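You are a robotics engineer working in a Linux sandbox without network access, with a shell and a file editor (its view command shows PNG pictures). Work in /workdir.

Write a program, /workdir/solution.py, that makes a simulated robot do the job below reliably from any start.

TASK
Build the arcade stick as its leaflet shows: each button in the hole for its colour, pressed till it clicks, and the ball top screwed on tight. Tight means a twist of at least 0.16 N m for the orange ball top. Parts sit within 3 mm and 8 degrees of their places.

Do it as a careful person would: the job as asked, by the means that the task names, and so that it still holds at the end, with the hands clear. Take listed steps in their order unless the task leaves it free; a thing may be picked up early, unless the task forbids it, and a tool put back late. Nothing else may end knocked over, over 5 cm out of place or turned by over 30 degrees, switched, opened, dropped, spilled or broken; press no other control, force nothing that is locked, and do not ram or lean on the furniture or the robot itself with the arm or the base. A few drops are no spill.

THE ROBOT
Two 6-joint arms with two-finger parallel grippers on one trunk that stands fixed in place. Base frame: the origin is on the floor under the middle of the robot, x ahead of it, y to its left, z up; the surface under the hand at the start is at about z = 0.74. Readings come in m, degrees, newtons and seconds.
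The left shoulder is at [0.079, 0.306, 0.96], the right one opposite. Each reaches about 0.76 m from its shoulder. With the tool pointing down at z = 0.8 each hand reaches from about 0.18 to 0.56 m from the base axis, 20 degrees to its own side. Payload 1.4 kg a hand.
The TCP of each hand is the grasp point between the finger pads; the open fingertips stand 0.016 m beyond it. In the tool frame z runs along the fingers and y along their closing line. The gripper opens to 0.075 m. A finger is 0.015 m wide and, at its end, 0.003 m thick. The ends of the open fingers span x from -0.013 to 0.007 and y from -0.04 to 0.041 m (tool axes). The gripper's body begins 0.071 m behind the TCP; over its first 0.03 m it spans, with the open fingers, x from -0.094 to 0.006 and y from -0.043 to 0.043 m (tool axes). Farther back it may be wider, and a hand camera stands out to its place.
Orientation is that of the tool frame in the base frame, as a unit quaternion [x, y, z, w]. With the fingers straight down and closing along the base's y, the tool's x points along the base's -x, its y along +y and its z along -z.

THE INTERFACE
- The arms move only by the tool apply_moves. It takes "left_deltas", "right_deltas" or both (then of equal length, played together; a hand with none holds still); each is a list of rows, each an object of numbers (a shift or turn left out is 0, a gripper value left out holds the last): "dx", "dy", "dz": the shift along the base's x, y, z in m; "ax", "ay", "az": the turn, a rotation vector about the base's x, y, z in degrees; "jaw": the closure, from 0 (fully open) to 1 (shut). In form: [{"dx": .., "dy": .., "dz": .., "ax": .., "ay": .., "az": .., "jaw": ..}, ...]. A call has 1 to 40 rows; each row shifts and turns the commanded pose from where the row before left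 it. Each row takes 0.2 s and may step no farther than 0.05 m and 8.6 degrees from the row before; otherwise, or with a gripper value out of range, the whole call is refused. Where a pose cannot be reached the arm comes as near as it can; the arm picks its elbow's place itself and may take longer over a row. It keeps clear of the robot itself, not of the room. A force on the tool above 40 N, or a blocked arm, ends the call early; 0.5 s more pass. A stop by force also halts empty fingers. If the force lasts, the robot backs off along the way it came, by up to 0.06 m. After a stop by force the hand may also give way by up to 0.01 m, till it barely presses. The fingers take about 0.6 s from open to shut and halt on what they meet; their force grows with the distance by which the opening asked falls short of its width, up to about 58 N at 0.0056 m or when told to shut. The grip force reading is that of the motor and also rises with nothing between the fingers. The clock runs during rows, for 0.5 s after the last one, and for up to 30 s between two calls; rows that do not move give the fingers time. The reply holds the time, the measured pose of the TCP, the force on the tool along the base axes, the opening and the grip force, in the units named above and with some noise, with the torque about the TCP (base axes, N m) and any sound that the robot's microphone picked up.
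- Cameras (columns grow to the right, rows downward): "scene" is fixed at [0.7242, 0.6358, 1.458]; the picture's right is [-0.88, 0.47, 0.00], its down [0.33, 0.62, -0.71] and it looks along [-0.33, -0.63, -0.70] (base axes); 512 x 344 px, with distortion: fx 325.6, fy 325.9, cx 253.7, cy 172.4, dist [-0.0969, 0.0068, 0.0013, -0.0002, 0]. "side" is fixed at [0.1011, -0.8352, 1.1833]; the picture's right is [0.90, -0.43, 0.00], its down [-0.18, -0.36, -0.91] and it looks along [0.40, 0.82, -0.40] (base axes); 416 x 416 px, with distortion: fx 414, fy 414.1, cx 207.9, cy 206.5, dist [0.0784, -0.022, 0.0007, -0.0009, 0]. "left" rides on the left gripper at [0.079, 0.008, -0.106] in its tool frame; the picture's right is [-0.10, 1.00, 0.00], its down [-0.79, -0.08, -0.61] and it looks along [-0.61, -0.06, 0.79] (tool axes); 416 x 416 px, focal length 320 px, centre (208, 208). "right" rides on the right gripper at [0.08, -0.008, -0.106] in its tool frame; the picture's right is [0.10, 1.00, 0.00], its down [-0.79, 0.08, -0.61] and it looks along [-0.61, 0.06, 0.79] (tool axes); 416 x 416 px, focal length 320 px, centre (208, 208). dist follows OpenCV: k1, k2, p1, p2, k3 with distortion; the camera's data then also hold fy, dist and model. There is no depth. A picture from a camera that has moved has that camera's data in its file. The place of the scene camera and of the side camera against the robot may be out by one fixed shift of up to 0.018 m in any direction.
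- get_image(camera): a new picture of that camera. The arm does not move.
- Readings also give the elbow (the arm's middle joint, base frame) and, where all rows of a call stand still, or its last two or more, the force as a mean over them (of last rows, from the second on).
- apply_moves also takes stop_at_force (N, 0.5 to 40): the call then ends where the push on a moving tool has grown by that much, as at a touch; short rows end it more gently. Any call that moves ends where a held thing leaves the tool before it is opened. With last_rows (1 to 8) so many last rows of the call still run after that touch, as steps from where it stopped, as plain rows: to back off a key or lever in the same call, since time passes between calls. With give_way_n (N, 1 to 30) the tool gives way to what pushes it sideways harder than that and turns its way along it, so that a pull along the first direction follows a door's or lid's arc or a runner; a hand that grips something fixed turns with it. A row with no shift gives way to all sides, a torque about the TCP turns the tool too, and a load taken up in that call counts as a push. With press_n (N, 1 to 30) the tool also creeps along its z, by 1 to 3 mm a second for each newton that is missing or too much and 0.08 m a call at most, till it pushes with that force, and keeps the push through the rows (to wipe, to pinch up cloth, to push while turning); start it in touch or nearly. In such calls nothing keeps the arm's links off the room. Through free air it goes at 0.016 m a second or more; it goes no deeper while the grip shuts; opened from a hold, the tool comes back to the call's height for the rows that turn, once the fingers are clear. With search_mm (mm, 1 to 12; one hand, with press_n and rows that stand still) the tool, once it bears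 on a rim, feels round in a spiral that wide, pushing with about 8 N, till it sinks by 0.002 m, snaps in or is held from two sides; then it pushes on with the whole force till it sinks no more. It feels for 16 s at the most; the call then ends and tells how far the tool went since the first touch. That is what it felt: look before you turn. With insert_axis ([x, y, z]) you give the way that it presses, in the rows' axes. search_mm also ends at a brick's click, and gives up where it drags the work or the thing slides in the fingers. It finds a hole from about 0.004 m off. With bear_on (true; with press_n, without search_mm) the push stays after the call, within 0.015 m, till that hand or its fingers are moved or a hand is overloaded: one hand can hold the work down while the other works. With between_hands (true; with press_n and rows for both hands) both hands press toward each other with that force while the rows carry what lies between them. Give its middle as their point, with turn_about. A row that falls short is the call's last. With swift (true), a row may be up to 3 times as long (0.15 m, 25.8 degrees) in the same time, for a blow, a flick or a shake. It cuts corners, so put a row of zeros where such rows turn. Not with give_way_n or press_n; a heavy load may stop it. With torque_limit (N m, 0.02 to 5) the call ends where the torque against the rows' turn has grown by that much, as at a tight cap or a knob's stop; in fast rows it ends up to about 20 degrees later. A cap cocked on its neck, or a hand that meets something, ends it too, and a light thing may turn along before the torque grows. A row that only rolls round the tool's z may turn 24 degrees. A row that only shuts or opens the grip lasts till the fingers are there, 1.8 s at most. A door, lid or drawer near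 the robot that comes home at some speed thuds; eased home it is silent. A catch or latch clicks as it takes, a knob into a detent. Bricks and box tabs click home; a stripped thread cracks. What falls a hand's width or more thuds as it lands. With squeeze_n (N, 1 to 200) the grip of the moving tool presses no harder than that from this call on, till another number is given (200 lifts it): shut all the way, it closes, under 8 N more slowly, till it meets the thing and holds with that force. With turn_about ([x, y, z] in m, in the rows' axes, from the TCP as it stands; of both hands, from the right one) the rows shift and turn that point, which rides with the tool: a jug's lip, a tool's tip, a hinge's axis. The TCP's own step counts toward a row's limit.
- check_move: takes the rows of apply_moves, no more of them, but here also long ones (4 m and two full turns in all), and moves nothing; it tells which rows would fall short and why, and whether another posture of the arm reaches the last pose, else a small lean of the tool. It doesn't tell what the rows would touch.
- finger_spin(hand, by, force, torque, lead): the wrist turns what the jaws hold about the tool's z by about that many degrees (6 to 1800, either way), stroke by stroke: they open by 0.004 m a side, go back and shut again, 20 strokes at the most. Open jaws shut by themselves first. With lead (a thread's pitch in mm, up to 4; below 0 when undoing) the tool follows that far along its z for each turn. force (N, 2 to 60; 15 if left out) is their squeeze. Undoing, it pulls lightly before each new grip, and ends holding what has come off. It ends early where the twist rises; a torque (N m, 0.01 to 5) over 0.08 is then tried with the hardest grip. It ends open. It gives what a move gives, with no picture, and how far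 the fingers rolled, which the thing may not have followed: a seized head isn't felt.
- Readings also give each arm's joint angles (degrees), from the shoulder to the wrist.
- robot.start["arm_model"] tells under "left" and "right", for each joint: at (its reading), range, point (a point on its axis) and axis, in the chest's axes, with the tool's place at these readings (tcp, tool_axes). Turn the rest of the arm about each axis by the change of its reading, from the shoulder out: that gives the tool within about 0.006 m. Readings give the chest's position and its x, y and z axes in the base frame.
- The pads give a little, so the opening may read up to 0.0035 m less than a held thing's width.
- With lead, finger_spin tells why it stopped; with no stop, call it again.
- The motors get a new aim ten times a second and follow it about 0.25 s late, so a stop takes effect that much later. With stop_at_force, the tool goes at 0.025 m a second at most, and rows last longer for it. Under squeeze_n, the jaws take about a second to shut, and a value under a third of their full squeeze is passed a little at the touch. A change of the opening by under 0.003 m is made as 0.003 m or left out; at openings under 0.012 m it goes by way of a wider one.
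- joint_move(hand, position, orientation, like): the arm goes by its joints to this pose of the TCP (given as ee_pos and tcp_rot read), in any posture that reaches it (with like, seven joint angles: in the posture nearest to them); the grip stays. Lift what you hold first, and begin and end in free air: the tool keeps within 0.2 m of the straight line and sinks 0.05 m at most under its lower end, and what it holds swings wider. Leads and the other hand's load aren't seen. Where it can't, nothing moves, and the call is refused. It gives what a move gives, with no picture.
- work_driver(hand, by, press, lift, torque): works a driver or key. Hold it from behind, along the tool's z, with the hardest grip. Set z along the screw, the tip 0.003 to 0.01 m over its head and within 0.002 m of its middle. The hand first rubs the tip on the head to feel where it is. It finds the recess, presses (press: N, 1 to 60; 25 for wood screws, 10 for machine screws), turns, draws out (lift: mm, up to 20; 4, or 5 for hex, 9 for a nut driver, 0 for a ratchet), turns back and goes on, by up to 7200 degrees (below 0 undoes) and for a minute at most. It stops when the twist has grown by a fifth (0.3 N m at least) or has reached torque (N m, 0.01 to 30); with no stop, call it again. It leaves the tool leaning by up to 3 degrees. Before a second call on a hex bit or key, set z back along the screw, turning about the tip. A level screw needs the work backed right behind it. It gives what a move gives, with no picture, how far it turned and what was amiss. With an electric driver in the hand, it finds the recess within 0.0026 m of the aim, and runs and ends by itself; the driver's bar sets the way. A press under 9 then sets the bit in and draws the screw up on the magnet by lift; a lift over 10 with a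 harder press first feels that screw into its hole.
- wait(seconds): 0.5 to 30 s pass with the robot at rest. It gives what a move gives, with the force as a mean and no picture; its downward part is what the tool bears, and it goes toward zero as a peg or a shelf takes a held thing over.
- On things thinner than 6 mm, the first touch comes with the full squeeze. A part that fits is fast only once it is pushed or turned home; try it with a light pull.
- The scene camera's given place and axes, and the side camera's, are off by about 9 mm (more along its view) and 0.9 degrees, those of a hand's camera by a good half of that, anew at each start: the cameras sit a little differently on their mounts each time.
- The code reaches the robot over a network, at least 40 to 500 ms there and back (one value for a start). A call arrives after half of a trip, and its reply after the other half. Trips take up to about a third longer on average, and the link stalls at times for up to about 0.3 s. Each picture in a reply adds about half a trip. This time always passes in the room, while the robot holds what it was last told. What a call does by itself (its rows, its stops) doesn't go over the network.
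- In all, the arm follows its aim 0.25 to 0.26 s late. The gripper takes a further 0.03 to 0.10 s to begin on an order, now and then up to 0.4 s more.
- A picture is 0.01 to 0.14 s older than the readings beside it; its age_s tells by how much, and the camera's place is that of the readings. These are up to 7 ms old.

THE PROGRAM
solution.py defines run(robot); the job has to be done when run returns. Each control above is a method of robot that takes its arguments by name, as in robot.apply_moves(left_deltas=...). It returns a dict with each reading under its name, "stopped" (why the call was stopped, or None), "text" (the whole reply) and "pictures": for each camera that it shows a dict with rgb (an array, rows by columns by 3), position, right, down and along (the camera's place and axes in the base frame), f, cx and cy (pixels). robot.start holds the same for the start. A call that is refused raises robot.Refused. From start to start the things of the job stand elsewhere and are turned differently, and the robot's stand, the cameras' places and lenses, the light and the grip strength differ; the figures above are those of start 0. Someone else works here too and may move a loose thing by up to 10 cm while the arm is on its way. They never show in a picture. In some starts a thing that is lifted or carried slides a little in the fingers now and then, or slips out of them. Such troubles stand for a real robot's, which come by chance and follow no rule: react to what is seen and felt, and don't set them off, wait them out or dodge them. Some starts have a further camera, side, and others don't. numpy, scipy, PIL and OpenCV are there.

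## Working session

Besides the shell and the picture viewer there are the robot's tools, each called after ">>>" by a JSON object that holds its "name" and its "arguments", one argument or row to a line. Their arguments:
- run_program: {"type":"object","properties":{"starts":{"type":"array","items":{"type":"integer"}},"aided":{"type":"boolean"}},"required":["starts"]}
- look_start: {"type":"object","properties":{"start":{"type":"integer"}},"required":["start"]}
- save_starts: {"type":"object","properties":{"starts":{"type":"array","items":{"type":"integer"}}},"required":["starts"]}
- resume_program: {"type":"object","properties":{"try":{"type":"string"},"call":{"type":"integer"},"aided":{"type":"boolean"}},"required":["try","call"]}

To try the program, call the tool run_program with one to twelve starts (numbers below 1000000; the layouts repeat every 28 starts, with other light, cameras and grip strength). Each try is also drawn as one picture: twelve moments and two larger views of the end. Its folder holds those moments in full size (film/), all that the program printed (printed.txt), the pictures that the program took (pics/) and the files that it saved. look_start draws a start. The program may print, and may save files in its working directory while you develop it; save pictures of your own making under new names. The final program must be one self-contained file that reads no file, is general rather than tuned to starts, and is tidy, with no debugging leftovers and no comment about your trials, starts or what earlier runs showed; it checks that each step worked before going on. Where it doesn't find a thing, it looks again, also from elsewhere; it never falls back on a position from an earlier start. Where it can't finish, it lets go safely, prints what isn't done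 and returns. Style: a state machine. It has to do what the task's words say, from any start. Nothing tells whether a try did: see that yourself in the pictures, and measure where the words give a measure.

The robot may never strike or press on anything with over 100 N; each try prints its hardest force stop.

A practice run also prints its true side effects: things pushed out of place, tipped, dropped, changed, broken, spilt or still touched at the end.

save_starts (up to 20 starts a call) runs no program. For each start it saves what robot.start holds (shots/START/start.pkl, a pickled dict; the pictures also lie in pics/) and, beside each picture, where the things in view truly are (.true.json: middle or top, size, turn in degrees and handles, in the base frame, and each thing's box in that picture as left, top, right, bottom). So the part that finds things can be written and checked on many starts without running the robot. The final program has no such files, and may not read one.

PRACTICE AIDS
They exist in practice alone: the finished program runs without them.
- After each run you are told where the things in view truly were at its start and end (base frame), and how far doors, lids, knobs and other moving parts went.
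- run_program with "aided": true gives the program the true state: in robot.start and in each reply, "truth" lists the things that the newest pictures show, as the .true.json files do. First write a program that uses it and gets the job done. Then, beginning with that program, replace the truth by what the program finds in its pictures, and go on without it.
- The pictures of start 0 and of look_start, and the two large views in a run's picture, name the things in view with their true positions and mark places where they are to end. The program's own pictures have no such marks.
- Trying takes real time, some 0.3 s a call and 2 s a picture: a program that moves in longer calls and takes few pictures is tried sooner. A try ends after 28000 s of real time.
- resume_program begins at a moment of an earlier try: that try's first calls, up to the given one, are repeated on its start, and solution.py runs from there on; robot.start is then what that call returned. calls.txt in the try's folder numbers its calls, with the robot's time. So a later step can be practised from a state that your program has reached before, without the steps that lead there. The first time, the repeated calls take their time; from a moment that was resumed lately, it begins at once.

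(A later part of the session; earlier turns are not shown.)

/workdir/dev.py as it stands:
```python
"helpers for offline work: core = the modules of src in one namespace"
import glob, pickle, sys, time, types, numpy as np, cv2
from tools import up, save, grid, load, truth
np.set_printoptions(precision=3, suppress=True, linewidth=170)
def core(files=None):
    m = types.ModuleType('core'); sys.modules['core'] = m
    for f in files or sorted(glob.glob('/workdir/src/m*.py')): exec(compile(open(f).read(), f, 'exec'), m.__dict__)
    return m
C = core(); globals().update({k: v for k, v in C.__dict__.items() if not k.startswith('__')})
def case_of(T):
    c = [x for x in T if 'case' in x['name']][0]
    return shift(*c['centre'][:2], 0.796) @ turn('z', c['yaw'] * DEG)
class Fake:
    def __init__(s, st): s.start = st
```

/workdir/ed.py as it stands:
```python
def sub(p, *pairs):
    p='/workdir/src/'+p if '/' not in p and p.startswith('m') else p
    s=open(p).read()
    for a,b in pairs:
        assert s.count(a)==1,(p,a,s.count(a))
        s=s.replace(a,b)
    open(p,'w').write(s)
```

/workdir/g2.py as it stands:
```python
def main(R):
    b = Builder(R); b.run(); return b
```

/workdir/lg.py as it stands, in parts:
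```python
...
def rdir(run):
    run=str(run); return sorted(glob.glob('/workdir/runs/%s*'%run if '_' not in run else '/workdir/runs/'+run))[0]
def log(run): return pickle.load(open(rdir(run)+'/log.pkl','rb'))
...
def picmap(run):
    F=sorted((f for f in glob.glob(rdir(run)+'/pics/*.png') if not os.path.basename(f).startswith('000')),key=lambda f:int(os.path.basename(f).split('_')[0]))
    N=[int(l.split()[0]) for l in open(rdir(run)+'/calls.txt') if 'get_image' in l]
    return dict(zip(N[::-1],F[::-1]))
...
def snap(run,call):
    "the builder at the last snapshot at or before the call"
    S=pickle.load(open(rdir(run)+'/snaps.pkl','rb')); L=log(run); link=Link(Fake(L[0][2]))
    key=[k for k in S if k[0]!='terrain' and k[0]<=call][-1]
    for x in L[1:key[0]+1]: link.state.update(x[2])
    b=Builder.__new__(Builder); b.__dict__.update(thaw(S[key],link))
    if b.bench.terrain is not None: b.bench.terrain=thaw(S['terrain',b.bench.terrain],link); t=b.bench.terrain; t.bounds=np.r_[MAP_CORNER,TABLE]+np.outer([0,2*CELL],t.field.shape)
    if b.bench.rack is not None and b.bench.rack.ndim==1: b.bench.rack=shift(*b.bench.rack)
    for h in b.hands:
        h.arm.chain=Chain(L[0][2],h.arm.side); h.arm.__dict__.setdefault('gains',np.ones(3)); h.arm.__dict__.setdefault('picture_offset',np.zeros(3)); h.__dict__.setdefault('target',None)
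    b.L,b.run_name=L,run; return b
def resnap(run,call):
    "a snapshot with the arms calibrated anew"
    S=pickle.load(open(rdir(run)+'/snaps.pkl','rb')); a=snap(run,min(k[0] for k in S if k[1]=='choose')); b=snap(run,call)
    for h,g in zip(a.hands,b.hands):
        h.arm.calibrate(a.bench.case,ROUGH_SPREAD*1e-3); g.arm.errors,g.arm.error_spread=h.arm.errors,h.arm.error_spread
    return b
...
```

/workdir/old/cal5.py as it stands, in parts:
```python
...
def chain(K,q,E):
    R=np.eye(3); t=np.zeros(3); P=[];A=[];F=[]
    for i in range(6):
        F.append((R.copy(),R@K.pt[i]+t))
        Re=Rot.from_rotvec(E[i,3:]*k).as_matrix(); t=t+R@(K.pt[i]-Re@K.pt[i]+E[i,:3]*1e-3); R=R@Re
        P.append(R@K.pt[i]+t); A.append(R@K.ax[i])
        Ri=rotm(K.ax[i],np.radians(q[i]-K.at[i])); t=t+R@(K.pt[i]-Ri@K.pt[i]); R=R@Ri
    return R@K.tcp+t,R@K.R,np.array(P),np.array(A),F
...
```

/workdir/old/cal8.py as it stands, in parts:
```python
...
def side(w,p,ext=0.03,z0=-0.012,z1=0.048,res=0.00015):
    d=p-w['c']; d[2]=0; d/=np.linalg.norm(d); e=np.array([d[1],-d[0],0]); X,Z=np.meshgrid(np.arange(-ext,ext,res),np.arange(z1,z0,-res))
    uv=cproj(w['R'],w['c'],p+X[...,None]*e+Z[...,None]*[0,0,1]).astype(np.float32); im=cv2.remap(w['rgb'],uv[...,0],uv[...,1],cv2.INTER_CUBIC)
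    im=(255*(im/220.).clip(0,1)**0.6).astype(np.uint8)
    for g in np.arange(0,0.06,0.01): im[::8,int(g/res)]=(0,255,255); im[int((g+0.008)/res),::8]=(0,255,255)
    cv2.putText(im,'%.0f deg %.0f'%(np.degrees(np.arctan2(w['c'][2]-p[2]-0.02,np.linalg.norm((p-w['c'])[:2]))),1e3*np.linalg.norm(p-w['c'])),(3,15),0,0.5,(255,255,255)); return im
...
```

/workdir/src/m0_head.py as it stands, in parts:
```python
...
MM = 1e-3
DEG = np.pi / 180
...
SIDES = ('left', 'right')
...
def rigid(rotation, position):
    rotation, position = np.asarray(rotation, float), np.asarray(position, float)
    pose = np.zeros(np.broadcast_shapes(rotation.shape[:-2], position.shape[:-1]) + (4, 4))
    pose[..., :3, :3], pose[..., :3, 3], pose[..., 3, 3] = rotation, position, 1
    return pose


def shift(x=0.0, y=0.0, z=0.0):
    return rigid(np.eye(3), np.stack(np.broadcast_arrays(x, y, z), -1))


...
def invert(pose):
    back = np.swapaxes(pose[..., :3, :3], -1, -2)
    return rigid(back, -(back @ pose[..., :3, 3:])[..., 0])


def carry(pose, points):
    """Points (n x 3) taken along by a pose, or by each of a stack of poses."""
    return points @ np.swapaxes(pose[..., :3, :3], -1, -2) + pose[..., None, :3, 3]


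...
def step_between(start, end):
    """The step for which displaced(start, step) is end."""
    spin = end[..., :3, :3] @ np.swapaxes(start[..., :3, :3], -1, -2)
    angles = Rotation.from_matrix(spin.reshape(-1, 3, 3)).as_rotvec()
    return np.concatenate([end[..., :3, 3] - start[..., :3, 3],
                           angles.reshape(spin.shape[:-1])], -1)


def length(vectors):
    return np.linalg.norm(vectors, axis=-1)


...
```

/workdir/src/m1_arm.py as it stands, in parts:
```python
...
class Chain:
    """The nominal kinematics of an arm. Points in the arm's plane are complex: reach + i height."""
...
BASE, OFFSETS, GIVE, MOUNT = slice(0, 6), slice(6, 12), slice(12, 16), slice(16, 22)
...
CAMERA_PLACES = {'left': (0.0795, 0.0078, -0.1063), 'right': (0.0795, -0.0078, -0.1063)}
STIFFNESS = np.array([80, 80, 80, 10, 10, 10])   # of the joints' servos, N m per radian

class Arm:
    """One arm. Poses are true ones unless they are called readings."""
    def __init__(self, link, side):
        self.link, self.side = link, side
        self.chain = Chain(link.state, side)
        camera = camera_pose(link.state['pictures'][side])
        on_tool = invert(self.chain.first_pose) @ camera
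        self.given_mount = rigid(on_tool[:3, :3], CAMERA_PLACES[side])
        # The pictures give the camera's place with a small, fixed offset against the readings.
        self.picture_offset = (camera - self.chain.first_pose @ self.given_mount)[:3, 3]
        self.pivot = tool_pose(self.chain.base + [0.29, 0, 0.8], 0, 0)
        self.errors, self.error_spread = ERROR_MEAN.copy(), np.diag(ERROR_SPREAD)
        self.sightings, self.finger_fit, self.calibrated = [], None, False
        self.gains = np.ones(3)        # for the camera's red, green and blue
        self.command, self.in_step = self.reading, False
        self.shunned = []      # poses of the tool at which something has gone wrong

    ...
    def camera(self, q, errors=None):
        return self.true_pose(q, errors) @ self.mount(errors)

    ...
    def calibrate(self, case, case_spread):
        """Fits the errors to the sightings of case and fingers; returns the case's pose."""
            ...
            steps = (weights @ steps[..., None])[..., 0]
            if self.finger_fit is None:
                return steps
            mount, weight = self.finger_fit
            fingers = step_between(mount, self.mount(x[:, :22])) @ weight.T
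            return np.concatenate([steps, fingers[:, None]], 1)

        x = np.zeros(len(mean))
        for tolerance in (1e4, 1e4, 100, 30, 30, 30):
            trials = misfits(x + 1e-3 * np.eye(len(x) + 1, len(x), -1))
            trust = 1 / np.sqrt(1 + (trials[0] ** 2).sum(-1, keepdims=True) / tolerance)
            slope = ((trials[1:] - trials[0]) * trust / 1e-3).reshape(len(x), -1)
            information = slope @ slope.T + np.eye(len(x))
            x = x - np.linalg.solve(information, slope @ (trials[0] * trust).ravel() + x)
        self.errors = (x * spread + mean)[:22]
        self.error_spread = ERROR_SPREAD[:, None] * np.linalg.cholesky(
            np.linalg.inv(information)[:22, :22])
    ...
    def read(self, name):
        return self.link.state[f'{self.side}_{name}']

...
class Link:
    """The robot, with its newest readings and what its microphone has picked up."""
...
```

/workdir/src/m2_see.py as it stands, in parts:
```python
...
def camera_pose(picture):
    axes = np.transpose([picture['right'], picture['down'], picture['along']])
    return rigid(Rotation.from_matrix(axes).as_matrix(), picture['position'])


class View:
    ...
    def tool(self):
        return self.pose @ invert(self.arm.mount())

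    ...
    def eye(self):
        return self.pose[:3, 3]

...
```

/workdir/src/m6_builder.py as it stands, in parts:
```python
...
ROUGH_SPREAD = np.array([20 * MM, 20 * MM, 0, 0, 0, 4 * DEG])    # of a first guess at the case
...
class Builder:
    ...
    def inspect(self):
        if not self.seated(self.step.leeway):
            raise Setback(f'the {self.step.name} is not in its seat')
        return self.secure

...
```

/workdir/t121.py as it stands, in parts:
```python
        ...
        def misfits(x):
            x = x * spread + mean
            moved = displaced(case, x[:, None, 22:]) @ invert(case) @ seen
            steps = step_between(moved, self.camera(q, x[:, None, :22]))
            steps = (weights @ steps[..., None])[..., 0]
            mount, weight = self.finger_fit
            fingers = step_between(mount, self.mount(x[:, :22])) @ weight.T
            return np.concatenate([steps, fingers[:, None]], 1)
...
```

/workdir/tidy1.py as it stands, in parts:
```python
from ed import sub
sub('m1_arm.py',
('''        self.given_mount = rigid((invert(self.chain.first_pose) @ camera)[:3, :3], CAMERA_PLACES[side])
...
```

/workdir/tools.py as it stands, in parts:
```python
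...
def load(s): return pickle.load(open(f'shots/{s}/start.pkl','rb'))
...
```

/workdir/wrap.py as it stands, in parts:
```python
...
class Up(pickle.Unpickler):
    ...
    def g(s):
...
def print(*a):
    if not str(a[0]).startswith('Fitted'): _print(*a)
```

```bash
cd /workdir && cat > t122.py <<'E'
from lg import *
np.set_printoptions(linewidth=200,suppress=True)
run=sys.argv[1]
S=pickle.load(open(rdir(run)+'/snaps.pkl','rb')); b=snap(run,min(k[0] for k in S if k[1]=='choose'))
a=b.hands[SIDES.index(sys.argv[2])].arm
m,w=a.finger_fit; a.finger_fit=(m,w*float(sys.argv[3]))
import inspect
src=inspect.getsource(Arm.calibrate).replace('(1e4, 1e4, 100, 30, 30, 30)','[1e9]*6'); import textwrap; g=dict(Arm.calibrate.__globals__); exec(textwrap.dedent(src),g)
case=g['calibrate'](a,b.bench.case,ROUGH_SPREAD); e=a.errors
print('base',(e[:3]*1e3).round(1),(e[3:6]/DEG).round(2),'offs',(e[OFFSETS]/DEG).round(1),'give',(e[GIVE]/DEG).round(2),'mount',(e[16:19]*1e3).round(1),(e[19:]/DEG).round(2))
print('case',case[:3,3].round(4),b.bench.case[:3,3].round(4),'offset',(a.picture_offset*1e3).round(1))
for s,mis in zip(a.sightings,a.misfits):
    seen=case@s.camera; d=step_between(a.camera(s.q),seen)
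    print('%.1f'%mis,'q',(s.q/DEG).round(0),'dist %.0f'%(1e3*length(s.camera[:3,3])),'res',(d[:3]*1e3).round(1),(d[3:]/DEG).round(2),'cam',(d[:3]@seen[:3,:3]*1e3).round(1),'sd',(np.sqrt(np.diag(s.noise))/np.r_[[MM]*3,[DEG]*3]).round(2))
E
OMP_NUM_THREADS=1 python3 t122.py 050_start222 right 10; OMP_NUM_THREADS=1 python3 t122.py 048_start209 right 10; grep -n "def sight_case" -B12 -A25 src/m2_see.py; sed -n 1,75p src/m2_see.py
```

```text
base [11.8  1.2 -3.6] [-0.04 -1.53 -0.36] offs [ 0.4  0.  -0.7 -2.4  1.2  2.2] give [0.05 0.06 0.93 1.49] mount [  4.4   2.1 -13.3] [ 0.17 -0.11 -0.11]
case [ 0.473 -0.129  0.796] [ 0.464 -0.13   0.796] offset [ 4.5 -0.4 -7.2]
5.0 q [-24.  34.  83.  57.  94.  14.] dist 231 res [-1.1 -0.6  1.1] [-0.2   0.13  0.01] cam [ 0.3 -0.  -1.6] sd [0.54 0.73 0.53 0.1  0.11 0.13]
7.6 q [-26.   5. 133.   5.  79. -29.] dist 246 res [-3.   2.3 -0.1] [ 0.13 -0.12 -0.19] cam [ 2.4 -0.9 -2.8] sd [0.51 0.66 0.51 0.08 0.09 0.14]
7.1 q [  0.  58.  54.  80. 114. -46.] dist 223 res [-0.5  3.3  2.2] [0.02 0.06 0.11] cam [ 2.5 -2.1 -2.4] sd [0.72 0.85 0.46 0.11 0.15 0.13]
10.5 q [ -9.  12. 120.  32. 124.  76.] dist 247 res [ 2.5 -5.8 -1. ] [ 0.05 -0.08 -0.21] cam [-1.9 -3.2 -5.3] sd [0.5  0.74 0.56 0.09 0.1  0.13]
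6.0 q [-39.  60.  49.  81.  63.  48.] dist 215 res [-0.1 -0.8  1.6] [-0.27 -0.4  -0.17] cam [-0.1 -0.4 -1.7] sd [0.92 0.99 0.49 0.16 0.21 0.13]
12.9 q [-38.  26. 100.  49.  53. -90.] dist 236 res [-1.9  7.  -2.1] [-0.21  0.25 -0.13] cam [ 3.4 -3.9 -5.6] sd [0.72 0.66 0.55 0.09 0.09 0.14]
13.8 q [ -6.  46.  67.  79. 128. 101.] dist 231 res [ 4.5 -4.1 -3.6] [ 0.07  0.08 -0.1 ] cam [-2.6 -4.9 -4.4] sd [0.52 0.9  0.51 0.09 0.1  0.13]
2.5 q [-52.  -1.  93.  82.  91.   0.] dist 467 res [0.8 1.2 4.3] [-0.24  0.3  -0.27] cam [-0.1  4.1 -1.9] sd [1.59 2.28 2.6  0.29 0.28 0.21]
3.5 q [-17.  -0.  93.  82.  90.  -0.] dist 452 res [0.  2.8 3.6] [-0.32  0.15 -0.11] cam [ 2.5  3.5 -1.7] sd [1.02 1.45 1.37 0.17 0.18 0.17]
3.1 q [18. -1. 93. 82. 90.  0.] dist 494 res [0.7 2.3 4.6] [-0.32  0.25  0.03] cam [ 2.4  3.6 -2.9] sd [1.21 2.14 2.37 0.26 0.24 0.22]
2.0 q [ 6. 31. 66. 71. 90.  0.] dist 360 res [-0.7  1.9  1.3] [-0.24  0.1   0.  ] cam [ 1.9  0.7 -1.3] sd [1.17 1.61 1.86 0.31 0.29 0.18]
1.7 q [-29.  31.  66.  71.  90.  -0.] dist 305 res [-1.   0.8  0.2] [-0.1  -0.01 -0.  ] cam [ 1.2 -0.  -0.4] sd [0.82 0.93 0.77 0.13 0.16 0.14]
4.3 q [-27.  20.  90.  61.  85.  -2.] dist 309 res [-0.8  0.9  1.8] [-0.16  0.2  -0.21] cam [ 0.9  1.3 -1.3] sd [0.61 0.79 0.64 0.1  0.12 0.14]
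base [ 0.1 -0.6 -2.7] [ 0.36 -1.01 -0.09] offs [ 0.1  0.1 -0.6  3.5 -0.1  1.5] give [0.06 0.06 0.83 0.97] mount [ 7.3 -4.4 -9.6] [-0.64  0.26 -0.56]
case [ 0.471 -0.093  0.796] [ 0.472 -0.092  0.796] offset [ 2.   1.5 -4.6]
2.1 q [-30.  40.  72.  52.  87.  -6.] dist 208 res [-0.7 -0.1  0.5] [-0.05  0.03 -0.06] cam [ 0.3 -0.  -0.8] sd [0.56 0.78 0.53 0.13 0.1  0.13]
5.0 q [-17.  20. 110.  32. 124.  74.] dist 212 res [ 2.3 -1.7 -1. ] [0.17 0.06 0.11] cam [-1.8 -1.9 -1.5] sd [0.55 0.79 0.49 0.09 0.08 0.14]
4.6 q [-16.  56.  48.  77. 124.  70.] dist 209 res [ 1.6 -1.2 -0.7] [ 0.05 -0.14 -0.07] cam [-1.6 -0.8 -1.1] sd [0.52 0.91 0.49 0.09 0.08 0.13]
4.9 q [-17.  59.  39.  79.  99. -51.] dist 216 res [-0.2  2.   1.9] [-0.23  0.48  0.03] cam [ 1.9 -0.  -2. ] sd [0.77 1.05 0.57 0.2  0.16 0.13]
4.1 q [-30.  22. 109.  16.  80. -29.] dist 196 res [-1.6  1.  -0.3] [ 0.06  0.07 -0.02] cam [ 1.2 -0.8 -1.3] sd [0.54 0.67 0.51 0.1  0.09 0.13]
5.4 q [-41.  58.  48.  69.  69.  61.] dist 210 res [ 0.7 -2.3  0.5] [ 0.43 -0.3  -0.02] cam [ 0.1 -2.1 -1.3] sd [0.67 1.05 0.43 0.17 0.11 0.13]
9.1 q [-41.  53.  55.  67.  56. -59.] dist 210 res [-2.7  4.3 -1.5] [-0.38  0.23 -0.1 ] cam [ 3.6 -1.9 -3.3] sd [0.71 0.72 0.56 0.12 0.09 0.13]
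2.7 q [-40.  21.  92.  85.  91.   0.] dist 390 res [-0.1  0.7  2.1] [-0.35 -0.12  0.04] cam [ 0.7  1.1 -1.9] sd [2.95 4.42 3.25 0.76 0.55 0.42]
3.7 q [-51.  -1.  93.  82.  91.   0.] dist 472 res [ 1.9 -1.6  2.5] [-0.13  0.29 -0.05] cam [-2.5  1.3 -2.2] sd [0.8  1.59 1.37 0.23 0.15 0.14]
2.0 q [-17.  -1.  93.  82.  90.   1.] dist 472 res [0.8 0.8 1.8] [-0.21  0.06  0.2 ] cam [ 0.4  2.  -0.6] sd [0.98 1.26 1.41 0.19 0.15 0.15]
0.7 q [-29.  31.  66.  71.  90.   0.] dist 313 res [0.2 0.3 0.4] [-0.08  0.04  0.04] cam [ 0.1  0.5 -0. ] sd [0.68 0.98 0.63 0.16 0.11 0.13]
2.1 q [-25.  20.  88.  61.  88.   3.] dist 320 res [-0.1  0.8  1.1] [-0.11  0.01  0.  ] cam [ 0.7  1.  -0.5] sd [0.62 0.81 0.67 0.13 0.11 0.13]
306-    origin = case.pose[:3, 3]
307-    guess = case.widened(transfer(view.eye, origin) @ view.arm.doubt(view.q))
308-    middle = view.on_level(view.centre, origin[2])[0]
309-    blur = np.linalg.norm((transfer(origin, middle) @ guess.doubt)[:3])
310-    if blur < 3 * MM:
311-        fits = [fit_model([view], guess, find_case_lines, (6, 4, 3, 2, 2))]
312-    else:
313-        fits = [fit_model([view], Guess(start, WIDE_DOUBT), find_case_lines, (6, 5, 4, 3, 2, 2))
314-                for start in lock_on_case(view, guess)]
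315-    return max(fits, key=lambda fit: fit.matched, default=None)
316-
317-
318:def sight_case(view, case):
319-    """Measures the camera against the case, which is expected within the guess; or None."""
320-    fit = fit_case(view, case)
321-    if fit is not None:
322-        fit = fit_model([view], Guess(fit.pose, WIDE_DOUBT), find_case_lines, (2, 2, 2))
323-    if fit is None or fit.matched < 70 or fit.share < 0.65:
324-        return None
325-    doubt = np.c_[transfer(fit.pose[:3, 3], view.eye) @ fit.doubt, view.arm.play(view.q)]
326-    return Sighting(view.q, invert(fit.pose) @ view.pose, doubt @ doubt.T)
327-
328-
329-def fit_fingers(arm, views):
330-    """Measures the camera's pose on the tool from the outline of the fingers."""
331-    for view in views:
332-        view.pose = arm.given_mount
333-    doubt = transfer(arm.given_mount[:3, 3], np.zeros(3)) * ERROR_SPREAD[MOUNT] * 2
334-    reaches = 20, 14, 8, 5, 3, 2, 2
335-    fits = [fit_model(views, Guess(shift(*start), doubt), find_finger_edges, reaches)
336-            for start in np.vstack([np.zeros(3), np.eye(3), -np.eye(3)]) * 5 * MM]
337-    fit = max(fits, key=lambda fit: fit.matched)
338-    for view in views:
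339-        view.relocate()
340-    if fit.share < 0.3:
341-        return None
342-    mount = invert(fit.pose) @ arm.given_mount
343-    doubt = np.c_[fit.doubt * np.sqrt(len(views)), columns(*[0.1 * MM] * 3, 0, 0, 0)]


# ---------------------------------------------------------------------------------------------
# Pictures, and fitting models to them

BY_HAND, BY_THING = 1, 2       # marks for what is hidden in a picture


def camera_pose(picture):
    axes = np.transpose([picture['right'], picture['down'], picture['along']])
    return rigid(Rotation.from_matrix(axes).as_matrix(), picture['position'])


class View:
    """A picture with the pose of its camera; from a hand camera, also with the arm's state."""

    def __init__(self, picture, arm=None):
        self.raw, self.gains = np.asarray(picture['rgb']), np.ones(3)
        self.size = np.array(self.raw.shape[1::-1])
        self.focal = np.array([picture['f'], picture.get('fy', picture['f'])])
        self.centre = np.array([picture['cx'], picture['cy']]) - 0.5
        self.distortion = np.array(picture.get('dist', np.zeros(5)), float)
        self.pose, self.arm = camera_pose(picture), arm
        self.hidden, self.field = np.zeros(self.raw.shape[:2], np.uint8), None
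        if arm:
            reading = shift(*-arm.picture_offset) @ self.pose @ invert(arm.given_mount)
            self.q, self.opening = arm.chain.inverse(reading), arm.opening
            self.relocate()

    def relocate(self):
        """Takes the camera's pose and colour balance from its arm, and masks the hand."""
        self.pose, self.gains = self.arm.camera(self.q), self.arm.gains
        self.hidden[:] = 0
        self.hide((carry(self.tool, piece) for piece in hand_pieces(self.opening)), BY_HAND)

    @property
    def rgb(self):
        return cv2.transform(np.float32(self.raw), np.diag(self.gains))

    @property
    def grey(self):
        return cv2.transform(np.float32(self.raw), np.full((1, 3), 1 / 3))

    @property
    def tool(self):
        return self.pose @ invert(self.arm.mount())

    @property
    def eye(self):
        return self.pose[:3, 3]

    def project(self, points):
        """Pixels of points; those behind the camera land far outside the picture."""
        local = (points - self.eye) @ self.pose[:3, :3]
        flat = local[..., :2] / np.maximum(local[..., 2:], 0.2 * length(local)[..., None])
        if self.distortion.any():
            k1, k2, p1, p2, k3 = self.distortion
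            x, y = flat[..., 0], flat[..., 1]
            r = np.minimum(x * x + y * y, 1.5)
            gain = 1 + r * (k1 + r * (k2 + r * k3))
            flat = np.stack([x * gain + 2 * p1 * x * y + p2 * (r + 2 * x * x),
                             y * gain + 2 * p2 * x * y + p1 * (r + 2 * y * y)], -1)
        return flat * self.focal + self.centre

    def rays(self, pixels):
        matrix = np.array([[self.focal[0], 0, self.centre[0]], [0, self.focal[1], self.centre[1]],
                           [0, 0, 1]])
        flat = cv2.undistortPoints(np.reshape(pixels, (-1, 1, 2)).astype(float), matrix,
                                   self.distortion)[:, 0]
        return unit(np.c_[flat, np.ones(len(flat))] @ self.pose[:3, :3].T)

    def on_level(self, pixels, height):
        rays = self.rays(pixels)
        return self.eye + rays * (height - self.eye[2]) / np.minimum(rays[:, 2:], -1e-3)
```

```bash
cd /workdir; cat > t123.py <<'E'
from lg import *
np.set_printoptions(linewidth=200,suppress=True)
for run in sys.argv[1:]:
  L=log(run); link=Link(Fake(L[0][2])); 
  S=pickle.load(open(rdir(run)+'/snaps.pkl','rb')); b=snap(run,min(k[0] for k in S if k[1]=='choose'))
  for h in b.hands:
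    a=h.arm; st=dict(L[0][2]); A=[];B=[]
    for i,x in enumerate(L[1:],1):
        if x[0]=='get_image':
            if x[1]['camera']==a.side and i in picmap(run):
                p=json.load(open(picmap(run)[i][:-3]+'json')); cam=camera_pose(p)
                rd=rigid(Rotation.from_quat(st[a.side+'_tcp_rot']).as_matrix(), st[a.side+'_ee_pos'])
                R=cam[:3,:3]@a.given_mount[:3,:3].T
                A.append(np.c_[np.eye(3),R]); B.append(cam[:3,3]-rd[:3,3]-R@a.given_mount[:3,3])
        else: st.update(x[2])
    if len(A)<8: continue
    A=np.vstack(A);B=np.concatenate(B); x=np.linalg.lstsq(A,B,rcond=None)[0]
    w=1/(1+((A@x-B)/1e-3)**2); x=np.linalg.lstsq(A*w[:,None],B*w,rcond=None)[0]
    print(run,a.side[0],'used',(a.picture_offset*1e3).round(1),'fit base',(x[:3]*1e3).round(1),'tool',(x[3:]*1e3).round(1),'rms %.2f'%(np.median(abs(A@x-B))*1e3),'last %.1f'%a.misfits[-1])
E
OMP_NUM_THREADS=1 python3 t123.py $(ls runs | grep -E "^0(48|50)_")
```

```text
048_start168 l used [ 0.3 -0.2 -0.3] fit base [-0.1 -0.4 -0.8] tool [-0.2  0.1 -0.1] rms 0.18 last 1.8
048_start168 r used [-0.5  0.6 -0.7] fit base [-0.9  0.5 -0.6] tool [-0.1  0.1  0.1] rms 0.16 last 1.8
048_start169 l used [-0.1  0.2 -0.8] fit base [-0.2  0.1 -0.5] tool [0.1 0.1 0.1] rms 0.15 last 1.0
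048_start169 r used [ 1.1  0.1 -1. ] fit base [ 1.1  0.  -0.6] tool [0.1 0.1 0.1] rms 0.16 last 1.8
048_start176 l used [-0.4  0.1 -0.4] fit base [-0.4  0.1 -0.6] tool [-0.2  0.1 -0.1] rms 0.16 last 1.5
048_start176 r used [ 1.  -0.1 -0.6] fit base [ 0.9 -0.1 -0.7] tool [-0.1  0.1  0. ] rms 0.15 last 1.5
048_start182 l used [ 0.3 -0.2 -0.5] fit base [ 0.3 -0.2 -0.6] tool [ 0.1  0.2 -0.1] rms 0.17 last 1.2
048_start182 r used [-0.7 -0.2 -0.7] fit base [-0.7 -0.1 -0.6] tool [0.2 0.1 0. ] rms 0.17 last 2.6
048_start185 l used [ 0.2 -0.2 -0.5] fit base [ 0.5 -0.2 -0.5] tool [ 0.3 -0.1  0.2] rms 0.14 last 1.7
048_start185 r used [-1.   0.1 -0.8] fit base [-0.9 -0.1 -0.9] tool [0.3 0.  0. ] rms 0.13 last 1.2
048_start190 l used [-0.2 -0.2 -1.7] fit base [-0.3 -0.1 -0.4] tool [ 0.1 -0.   1.3] rms 0.14 last 1.5
048_start190 r used [ 0.6  0.7 -0.8] fit base [ 0.3  0.9 -0.8] tool [-0.  -0.  -0.1] rms 0.17 last 2.2
048_start192 l used [-0.4  0.3 -0.4] fit base [-0.3  0.2 -0.6] tool [-0.1 -0.1 -0.1] rms 0.15 last 1.1
048_start192 r used [ 0.8 -0.  -0.7] fit base [ 0.9  0.1 -0.7] tool [-0.  -0.2 -0.2] rms 0.15 last 1.5
048_start193 l used [-0.1  0.2 -0.6] fit base [-0.1  0.4 -0.7] tool [-0.1 -0.1 -0.1] rms 0.12 last 1.6
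048_start193 r used [ 0.4 -0.7 -0.7] fit base [ 0.4 -0.8 -0.8] tool [-0.1 -0.1 -0.1] rms 0.13 last 1.4
048_start195 l used [-0.2  0.4 -0.5] fit base [-0.   0.3 -0.6] tool [ 0.1 -0.1  0. ] rms 0.13 last 1.5
048_start195 r used [ 0.8 -0.5 -0.7] fit base [ 1.  -0.6 -0.7] tool [0.1 0.1 0. ] rms 0.13 last 1.3
048_start205 l used [ 0.3  0.3 -0.4] fit base [ 0.4 -0.  -0.7] tool [ 0.1 -0.1 -0.1] rms 0.10 last 1.2
048_start205 r used [-0.7 -0.7 -0.8] fit base [-0.6 -0.7 -0.6] tool [ 0.2 -0.   0.1] rms 0.17 last 1.3
048_start206 l used [ 0.1 -0.1 -0.6] fit base [ 0.3  0.  -0.5] tool [ 0.  0. -0.] rms 0.13 last 2.1
048_start206 r used [-0.5 -0.8 -0.8] fit base [-0.5 -0.9 -0.7] tool [0.  0.2 0. ] rms 0.15 last 1.3
048_start209 l used [-0.1 -0.1 -0.9] fit base [-0.  -0.3 -0.7] tool [-0.  -0.2 -0.1] rms 0.14 last 1.5
048_start209 r used [ 2.   1.5 -4.6] fit base [-0.7  0.9 -0.7] tool [-2.7  0.3  3.9] rms 0.16 last 10.0
050_start211 l used [ 0.3 -0.3 -0.8] fit base [ 0.4 -0.1 -0.7] tool [0.1 0.  0.1] rms 0.17 last 1.2
050_start211 r used [-1.2 -0.8 -1. ] fit base [-0.9 -0.6 -1. ] tool [0.2 0.2 0. ] rms 0.16 last 1.2
050_start212 l used [-0.3 -0.  -0.6] fit base [-0.3  0.1 -0.7] tool [-0.   0.1 -0. ] rms 0.18 last 0.9
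050_start212 r used [ 0.9  0.3 -0.9] fit base [ 1.   0.4 -0.9] tool [-0.1  0.1 -0. ] rms 0.14 last 0.9
050_start214 l used [ 0.4 -0.4 -0.5] fit base [ 0.4 -0.3 -0.7] tool [ 0.1 -0.   0.1] rms 0.15 last 2.0
050_start214 r used [-1.4 -0.1 -0.7] fit base [-1.1 -0.2 -0.9] tool [ 0.1  0.1 -0. ] rms 0.17 last 1.8
050_start215 l used [-0.3 -0.2 -0.5] fit base [-0.4 -0.1 -0.7] tool [ 0.1 -0.1 -0. ] rms 0.20 last 2.3
050_start215 r used [ 0.9  1.2 -0.8] fit base [ 0.4  1.3 -1. ] tool [-0.1 -0.2 -0.2] rms 0.15 last 1.2
050_start216 l used [ 0.1 -0.1 -0.9] fit base [ 0.2  0.  -0.5] tool [-0.1 -0.  -0. ] rms 0.14 last 1.2
050_start216 r used [-0.9 -0.4 -0.8] fit base [-0.9 -0.4 -0.4] tool [-0.1  0.   0.1] rms 0.14 last 2.1
050_start217 l used [ 0.   0.2 -0.5] fit base [-0.3 -0.4 -0.6] tool [-0.1  0.1 -0. ] rms 0.14 last 1.2
050_start217 r used [ 0.2  1.  -0.8] fit base [-0.1  0.9 -0.9] tool [-0.1  0.2 -0.2] rms 0.14 last 1.8
050_start222 l used [ 2.   0.2 -2.6] fit base [ 0.2  0.4 -0.6] tool [-1.7 -0.3  2.2] rms 0.16 last 3.0
050_start222 r used [ 4.5 -0.4 -7.2] fit base [-0.3 -0.8 -0.6] tool [-5.   0.4  6.5] rms 0.15 last 28.6
050_start226 l used [-0.4 -0.  -0.7] fit base [-0.4  0.1 -0.8] tool [-0.1 -0.  -0.1] rms 0.12 last 1.4
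050_start226 r used [ 0.9  0.6 -0.8] fit base [ 1.   0.6 -0.8] tool [ 0.1  0.  -0. ] rms 0.12 last 0.9
050_start227 l used [-0.4  0.1 -0.8] fit base [-0.4  0.1 -0.8] tool [0.  0.1 0.1] rms 0.13 last 1.1
050_start227 r used [ 1.1  0.5 -0.9] fit base [ 1.3  0.5 -0.8] tool [0.1 0.1 0.3] rms 0.14 last 1.8
050_start228 l used [-0.4 -0.1 -0.7] fit base [-0.4  0.  -0.5] tool [0.  0.  0.2] rms 0.16 last 0.8
050_start228 r used [ 0.9  0.6 -0.9] fit base [ 1.   0.6 -0.8] tool [0. 0. 0.] rms 0.16 last 2.1
050_start229 l used [-0.5  0.4 -0.9] fit base [-0.3  0.2 -1. ] tool [ 0.1 -0.  -0.2] rms 0.15 last 1.6
050_start229 r used [ 1.1  0.5 -1.1] fit base [ 1.3  0.5 -0.8] tool [ 0.1 -0.1  0.1] rms 0.16 last 1.2
050_start233 l used [ 0.   0.4 -0.5] fit base [ 0.   0.3 -0.7] tool [-0.   0.  -0.1] rms 0.13 last 1.2
050_start233 r used [ 0.7 -0.9 -0.8] fit base [ 0.7 -1.1 -0.9] tool [ 0.1  0.1 -0.1] rms 0.14 last 1.5
```

```bash
cd /workdir && cat > t124.py <<'E'
from lg import *
np.set_printoptions(linewidth=200,suppress=True)
L=log('050_start222')
for x in L[1:]:
    if x[0]=='get_image': print(x[2].keys(), x[2]['text'][:600]); break
print([k for k in L[0][2]])
allr=[]
for run in sys.argv[1:]:
  L=log(run)
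  S=pickle.load(open(rdir(run)+'/snaps.pkl','rb')); b=snap(run,min(k[0] for k in S if k[1]=='choose'))
  for h in b.hands:
    a=h.arm; st=dict(L[0][2]); A=[];B=[];Rr=[]
    for i,x in enumerate(L[1:],1):
        if x[0]=='get_image':
            if x[1]['camera']==a.side and i in picmap(run):
                p=json.load(open(picmap(run)[i][:-3]+'json')); cam=camera_pose(p)
                rd=rigid(Rotation.from_quat(st[a.side+'_tcp_rot']).as_matrix(), st[a.side+'_ee_pos'])
                R=cam[:3,:3]@a.given_mount[:3,:3].T; Rr.append(Rotation.from_matrix(R@rd[:3,:3].T).as_rotvec()/DEG)
                A.append(np.c_[np.eye(3),R]); B.append(cam[:3,3]-rd[:3,3]-R@a.given_mount[:3,3])
        else: st.update(x[2])
    if len(A)<8: continue
    A=np.vstack(A);B=np.concatenate(B); x=np.linalg.lstsq(A,B,rcond=None)[0]
    w=1/(1+((A@x-B)/1e-3)**2); x=np.linalg.lstsq(A*w[:,None],B*w,rcond=None)[0]
    r=length((A@x-B).reshape(-1,3))*1e3; Rr=np.array(Rr)
    st=L[0][2]; rd=rigid(Rotation.from_quat(st[a.side+'_tcp_rot']).as_matrix(), st[a.side+'_ee_pos'])
    print(run,a.side[0],len(r),np.percentile(r,[50,90,99,100]).round(2),'rot',np.median(Rr,0).round(3),np.percentile(length(Rr),[50,90,99,100]).round(2),'first-read',(step_between(rd,a.chain.first_pose)[:3]*1e3).round(1))
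E
OMP_NUM_THREADS=1 python3 t124.py $(ls runs | grep -E "^0(50)_"); grep -n "View(" src/m*.py; grep -n "def look" -A16 src/m5_hand.py
```

```text
dict_keys(['stopped', 'text', 'taken', 'truth', 'pictures']) taken
['stopped', 'text', 'clock', 'left_ee_pos', 'left_tcp_rot', 'left_wrist_force', 'left_ft_torque', 'left_gripper_width', 'left_grip_force', 'left_joint angles', 'left_elbow', 'right_ee_pos', 'right_tcp_rot', 'right_wrist_force', 'right_ft_torque', 'right_gripper_width', 'right_grip_force', 'right_joint angles', 'right_elbow', 'chest position', 'chest axes', 'truth', 'pictures', 'arm_model']
050_start211 l 120 [0.41 0.92 1.38 1.7 ] rot [-0.011  0.024 -0.018] [0.09 0.15 0.23 0.29] first-read [ 0.1 -0.1 -0.1]
050_start211 r 21 [0.48 0.87 0.99 1.02] rot [-0.029  0.001  0.002] [0.09 0.17 0.25 0.26] first-read [0.2 0.1 0.1]
050_start212 l 83 [0.4  0.83 1.73 1.89] rot [0.011 0.004 0.021] [0.11 0.16 0.25 0.27] first-read [ 0.   0.1 -0.2]
050_start212 r 71 [0.36 0.96 1.54 1.55] rot [0.038 0.006 0.015] [0.1  0.17 0.23 0.25] first-read [-0.  -0.1  0. ]
050_start214 l 101 [0.37 0.75 1.12 1.19] rot [-0.013 -0.029 -0.014] [0.1  0.17 0.24 0.26] first-read [ 0.1  0.  -0.2]
050_start214 r 48 [0.36 0.73 1.37 1.63] rot [-0.043 -0.021  0.031] [0.11 0.19 0.22 0.23] first-read [ 0.   0.  -0.3]
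050_start215 l 64 [0.4  0.82 1.62 1.66] rot [ 0.012  0.028 -0.029] [0.1  0.18 0.25 0.27] first-read [-0.2  0.1 -0.1]
050_start215 r 81 [0.35 0.79 1.57 1.66] rot [ 0.018  0.001 -0.026] [0.11 0.17 0.24 0.27] first-read [-0.1  0.   0. ]
050_start216 l 62 [0.32 0.54 0.8  0.8 ] rot [-0.008 -0.006  0.013] [0.07 0.13 0.18 0.19] first-read [0.3 0.  0.3]
050_start216 r 83 [0.33 0.54 1.21 1.35] rot [0.044 0.008 0.023] [0.1  0.17 0.28 0.31] first-read [0.2 0.  0.2]
050_start217 l 144 [0.32 0.7  1.47 1.58] rot [-0.017  0.032  0.001] [0.1  0.18 0.31 0.41] first-read [ 0.   0.1 -0.1]
050_start217 r 21 [0.34 0.64 0.93 1.01] rot [-0.009  0.033  0.037] [0.12 0.17 0.33 0.36] first-read [-0.1  0.1  0.1]
050_start222 l 56 [0.43 1.17 2.18 2.4 ] rot [ 0.056  0.017 -0.02 ] [0.13 0.22 0.35 0.37] first-read [ 0.  -0.1  0. ]
050_start222 r 176 [0.34 0.77 1.94 2.91] rot [ 0.035  0.016 -0.003] [0.11 0.18 0.36 0.63] first-read [ 0.1 -0.1 -0.2]
050_start226 l 78 [0.26 0.66 1.18 1.37] rot [ 0.009 -0.002  0.003] [0.09 0.13 0.21 0.23] first-read [0.3 0.1 0.1]
050_start226 r 62 [0.31 0.65 1.03 1.23] rot [-0.001 -0.016 -0.009] [0.09 0.14 0.15 0.16] first-read [-0.  -0.2 -0. ]
050_start227 l 64 [0.29 0.48 0.95 1.16] rot [-0.012 -0.013  0.005] [0.08 0.13 0.18 0.23] first-read [0. 0. 0.]
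050_start227 r 87 [0.3  0.67 1.29 1.43] rot [-0.017  0.003 -0.003] [0.09 0.16 0.3  0.33] first-read [0.  0.1 0. ]
050_start228 l 67 [0.36 0.93 1.47 1.68] rot [-0.011  0.001  0.015] [0.09 0.16 0.24 0.26] first-read [0.  0.  0.1]
050_start228 r 72 [0.35 0.84 1.78 1.88] rot [-0.018  0.009 -0.001] [0.09 0.17 0.32 0.34] first-read [0.  0.2 0.1]
050_start229 l 47 [0.35 0.71 1.78 1.83] rot [-0.002 -0.001  0.01 ] [0.09 0.17 0.32 0.35] first-read [ 0.1 -0.1  0.1]
050_start229 r 91 [0.36 0.92 1.38 1.39] rot [ 0.009 -0.012 -0.015] [0.09 0.16 0.31 0.43] first-read [0.1 0.  0.2]
050_start233 l 72 [0.29 0.51 1.22 1.31] rot [-0.016 -0.006  0.018] [0.09 0.16 0.22 0.28] first-read [ 0.   0.1 -0.1]
050_start233 r 78 [0.33 0.57 0.82 0.91] rot [-0.034 -0.019 -0.004] [0.1  0.15 0.2  0.2 ] first-read [-0. -0.  0.]
src/m5_hand.py:41:        return View(reply['pictures'][self.arm.side], self.arm)
src/m6_builder.py:104:        fixed = [View(self.link.call('get_image', camera=name)['pictures'][name])
39:    def look(self):
40-        reply = self.arm.link.call('get_image', camera=self.arm.side)
41-        return View(reply['pictures'][self.arm.side], self.arm)
42-
43-    def balls(self, opening=None):
44-        balls = hand_balls(self.arm, max(self.arm.opening, opening or 0))
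45-        if self.part:
46-            points = carry(self.part.guess.pose, self.part.shape.hull())
47-            balls = np.vstack([balls, np.c_[points, np.zeros(len(points))]])
48-        return balls
49-
50-    def expect(self, stopped):
51-        if stopped:
52-            raise Setback(f'the {self.arm.side} arm {stopped}')
53-
54-    def travel(self, pose, opening=None):
55-        arm, self.parked = self.arm, False
```

```bash
cd /workdir && ls runs | wc -l; ls shots | wc -l; cat > t125.py <<'E'
from lg import *
np.set_printoptions(linewidth=200,suppress=True)
seen={}
for d in sorted(glob.glob('runs/*/pics/000_left.json')):
    run=d.split('/')[1]
    try: st=log(run)[0][2]
    except Exception as e: continue
    n=int(run.split('start')[1].split('_')[0])
    if n in seen or st['clock']>0: continue
    seen[n]=[]
    for side in SIDES:
        ch=Chain(st,side); cam=camera_pose(json.load(open('runs/%s/pics/000_%s.json'%(run,side))))
        rd=rigid(Rotation.from_quat(st[side+'_tcp_rot']).as_matrix(), st[side+'_ee_pos'])
        seen[n].append(np.r_[cam[:3,3]-carry(ch.first_pose,np.array([CAMERA_PLACES[side]]))[0],cam[:3,2]])
X=np.array(list(seen.values())); print(X.shape)
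z=X[...,2].ravel()*1e3; print(np.sort(z).round(1))
for n,v in seen.items():
    for s,w in zip(SIDES,v):
        if w[2]<-1.3e-3: print(n,s,(w[:3]*1e3).round(1),w[3:].round(2))
E
OMP_NUM_THREADS=1 python3 t125.py
```

```text
185
40
(127, 2, 6)
[-7.2 -4.6 -4.  -3.3 -2.6 -2.4 -1.7 -1.6 -1.4 -1.3 -1.2 -1.2 -1.2 -1.1 -1.1 -1.1 -1.1 -1.1 -1.1 -1.1 -1.1 -1.1 -1.1 -1.  -1.  -1.  -1.  -1.  -1.  -1.  -1.  -1.  -1.  -1.  -1.  -1.  -1.  -1.  -1.
 -1.  -0.9 -0.9 -0.9 -0.9 -0.9 -0.9 -0.9 -0.9 -0.9 -0.9 -0.9 -0.9 -0.9 -0.9 -0.9 -0.9 -0.9 -0.9 -0.9 -0.9 -0.9 -0.9 -0.9 -0.9 -0.9 -0.9 -0.9 -0.9 -0.9 -0.9 -0.9 -0.8 -0.8 -0.8 -0.8 -0.8 -0.8 -0.8
 -0.8 -0.8 -0.8 -0.8 -0.8 -0.8 -0.8 -0.8 -0.8 -0.8 -0.8 -0.8 -0.8 -0.8 -0.8 -0.8 -0.8 -0.8 -0.8 -0.8 -0.8 -0.8 -0.8 -0.8 -0.8 -0.8 -0.8 -0.8 -0.8 -0.8 -0.8 -0.8 -0.8 -0.8 -0.8 -0.8 -0.8 -0.8 -0.8
 -0.8 -0.8 -0.8 -0.8 -0.8 -0.8 -0.8 -0.8 -0.7 -0.7 -0.7 -0.7 -0.7 -0.7 -0.7 -0.7 -0.7 -0.7 -0.7 -0.7 -0.7 -0.7 -0.7 -0.7 -0.7 -0.7 -0.7 -0.7 -0.7 -0.7 -0.7 -0.7 -0.7 -0.7 -0.7 -0.7 -0.7 -0.7 -0.7
 -0.7 -0.7 -0.7 -0.7 -0.7 -0.7 -0.7 -0.7 -0.6 -0.6 -0.6 -0.6 -0.6 -0.6 -0.6 -0.6 -0.6 -0.6 -0.6 -0.6 -0.6 -0.6 -0.6 -0.6 -0.6 -0.6 -0.6 -0.6 -0.6 -0.6 -0.6 -0.6 -0.6 -0.6 -0.6 -0.6 -0.6 -0.6 -0.6
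 -0.6 -0.6 -0.6 -0.6 -0.6 -0.6 -0.6 -0.5 -0.5 -0.5 -0.5 -0.5 -0.5 -0.5 -0.5 -0.5 -0.5 -0.5 -0.5 -0.5 -0.5 -0.5 -0.5 -0.5 -0.5 -0.5 -0.5 -0.5 -0.5 -0.5 -0.5 -0.5 -0.5 -0.5 -0.5 -0.5 -0.5 -0.4 -0.4
 -0.4 -0.4 -0.4 -0.4 -0.4 -0.4 -0.4 -0.4 -0.4 -0.4 -0.4 -0.4 -0.3 -0.3 -0.3 -0.3 -0.3 -0.3 -0.3 -0.2]
17 right [ 0.6 -0.8 -3.3] [ 0.61  0.06 -0.79]
10 right [-1.4 -0.4 -1.4] [ 0.61  0.07 -0.79]
42 right [-1.7 -1.1 -2.4] [ 0.62  0.07 -0.78]
59 right [ 1.3  1.  -1.3] [ 0.61  0.06 -0.79]
88 right [ 1.5  0.8 -4. ] [ 0.61  0.06 -0.79]
143 right [-1.7  0.9 -1.6] [ 0.61  0.06 -0.79]
190 left [-0.2 -0.2 -1.7] [ 0.61 -0.05 -0.79]
209 right [ 2.   1.5 -4.6] [ 0.61  0.06 -0.79]
222 left [ 2.   0.2 -2.6] [ 0.61 -0.05 -0.79]
222 right [ 4.5 -0.4 -7.2] [ 0.6   0.06 -0.8 ]
```

```bash
cd /workdir && python3 - <<'E'
from ed import sub
sub('m1_arm.py', ("""        # The pictures give the camera's place with a small, fixed offset against the readings.
        self.picture_offset = (camera - self.chain.first_pose @ self.given_mount)[:3, 3]
""","""        # The pictures give the camera's place with a small, fixed offset against the readings.
        # What is left of a larger one lies along the camera's view, and turns with the tool.
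        offset = (camera - self.chain.first_pose @ self.given_mount)[:3, 3]
        ahead = (offset[2] + PICTURE_SAG) / camera[2, 2]
        ahead = ahead if ahead > 0.6 * MM else 0.0
        self.picture_mount = self.given_mount @ shift(0, 0, ahead)
        self.picture_offset = offset - ahead * camera[:3, 2]
"""),
("""STIFFNESS = np.array""","""PICTURE_SAG = 0.7 * MM
STIFFNESS = np.array"""))
sub('m2_see.py', ("self.pose @ invert(arm.given_mount)\n            self.q", "self.pose @ invert(arm.picture_mount)\n            self.q"))
s=open('lg.py').read()
s=s.replace("h.__dict__.setdefault('target',None)","h.__dict__.setdefault('target',None); h.arm.__dict__.setdefault('picture_mount',h.arm.given_mount)")
open('lg.py','w').write(s)
E
python3 lint.py; sh gb.sh g2.py; for r in 211 212 214 227; do echo == $r; grep -v colour runs/050_start$r/trace.txt | grep -i -B6 -A3 "setback" | cut -c1-200; done
```

```text
unused globals {'run', '_', 'button_step'}
unused attrs set()
unused methods set()
long [] trailing [] lines 2804 blank3 0
== 211
414-484 screw 85s 0.86/0.6 0.86/2.0 
484-484 choose 0s  === palm rest 
484-489 study 3s 0.90/0.8 0.78/0.3 
489-489 plan 0s  left cost 6.6 lean 0 direct
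489-498 pick 4s 0.79/0.7 0.76/0.6 0.73/0.2 
498-507 bring 12s 0.81/0.6 0.81/0.3 0.81/0.3 
507-514 inspect 5s 0.40/3.7 0.89/5.0 0.72/1.9 0.73/2.1 0.81/0.8 0.82/2.1 SETBACK the palm rest is not in its seat
514-517 recover 1s  
517-519 reassess 1s  
519-522 search 2s 0.76/4.0 0.78/1.2 0.86/1.0 0.87/1.4 
== 212
538-551 pick 7s 0.77/1.9 0.76/1.7 0.77/0.9 0.79/0.6 0.79/1.0 
551-558 hand_over 8s 0.74/1.0 0.73/0.3 0.73/0.3 
558-558 choose 0s  === palm rest 
558-558 plan 0s  right cost 11.4 lean 15 direct
558-569 pick 8s 0.89/0.2 0.88/2.7 0.84/1.6 
569-578 bring 11s 0.78/0.7 0.78/0.5 0.78/0.5 
578-585 inspect 5s 0.71/0.9 0.73/2.1 0.66/3.9 0.75/0.4 0.81/0.8 0.81/1.4 SETBACK the palm rest is not in its seat
585-588 recover 1s  
588-590 reassess 1s  
590-595 search 3s 0.79/1.7 0.78/1.5 0.72/2.6 0.68/2.2 0.65/0.4 0.61/2.2 
== 214
334-342 bring 7s 0.60/1.1 0.60/0.9 0.60/0.8 
342-343 inspect 1s 0.80/0.4 0.80/3.5 
343-347 press 2s  
347-347 choose 0s  === shaft cover 
347-351 study 3s 0.30/2.6 0.46/3.7 0.30/2.6 0.22/4.2 0.57/0.9 0.18/1.7 
351-351 plan 19s  left cost 7.4 lean 35 spot
351-363 pick 7s 0.67/1.1 0.72/1.4 0.68/1.2 0.68/0.7 0.67/0.9 0.71/0.7 SETBACK the hand does not get at the shaft cover
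363-366 recover 1s  
366-368 reassess 2s  
368-368 choose 0s  === shaft cover 
== 227
221-221 choose 0s  === blue button 
221-221 plan 2s  right cost 2.7 lean 0 direct
221-230 pick 6s 0.60/0.3 0.50/1.5 0.39/1.2 
230-238 bring 10s 0.47/1.0 0.47/0.8 0.47/0.7 
238-239 inspect 2s 0.75/1.9 0.75/3.4 
239-243 press 2s  
243-243 choose 0s  === green button SETBACK the green button is not to be seen
243-246 recover 1s  
246-248 reassess 2s  
248-256 search 7s 0.18/3.4 0.47/2.9 0.45/2.2 0.51/2.3 0.48/2.7 0.09/1.9 
```

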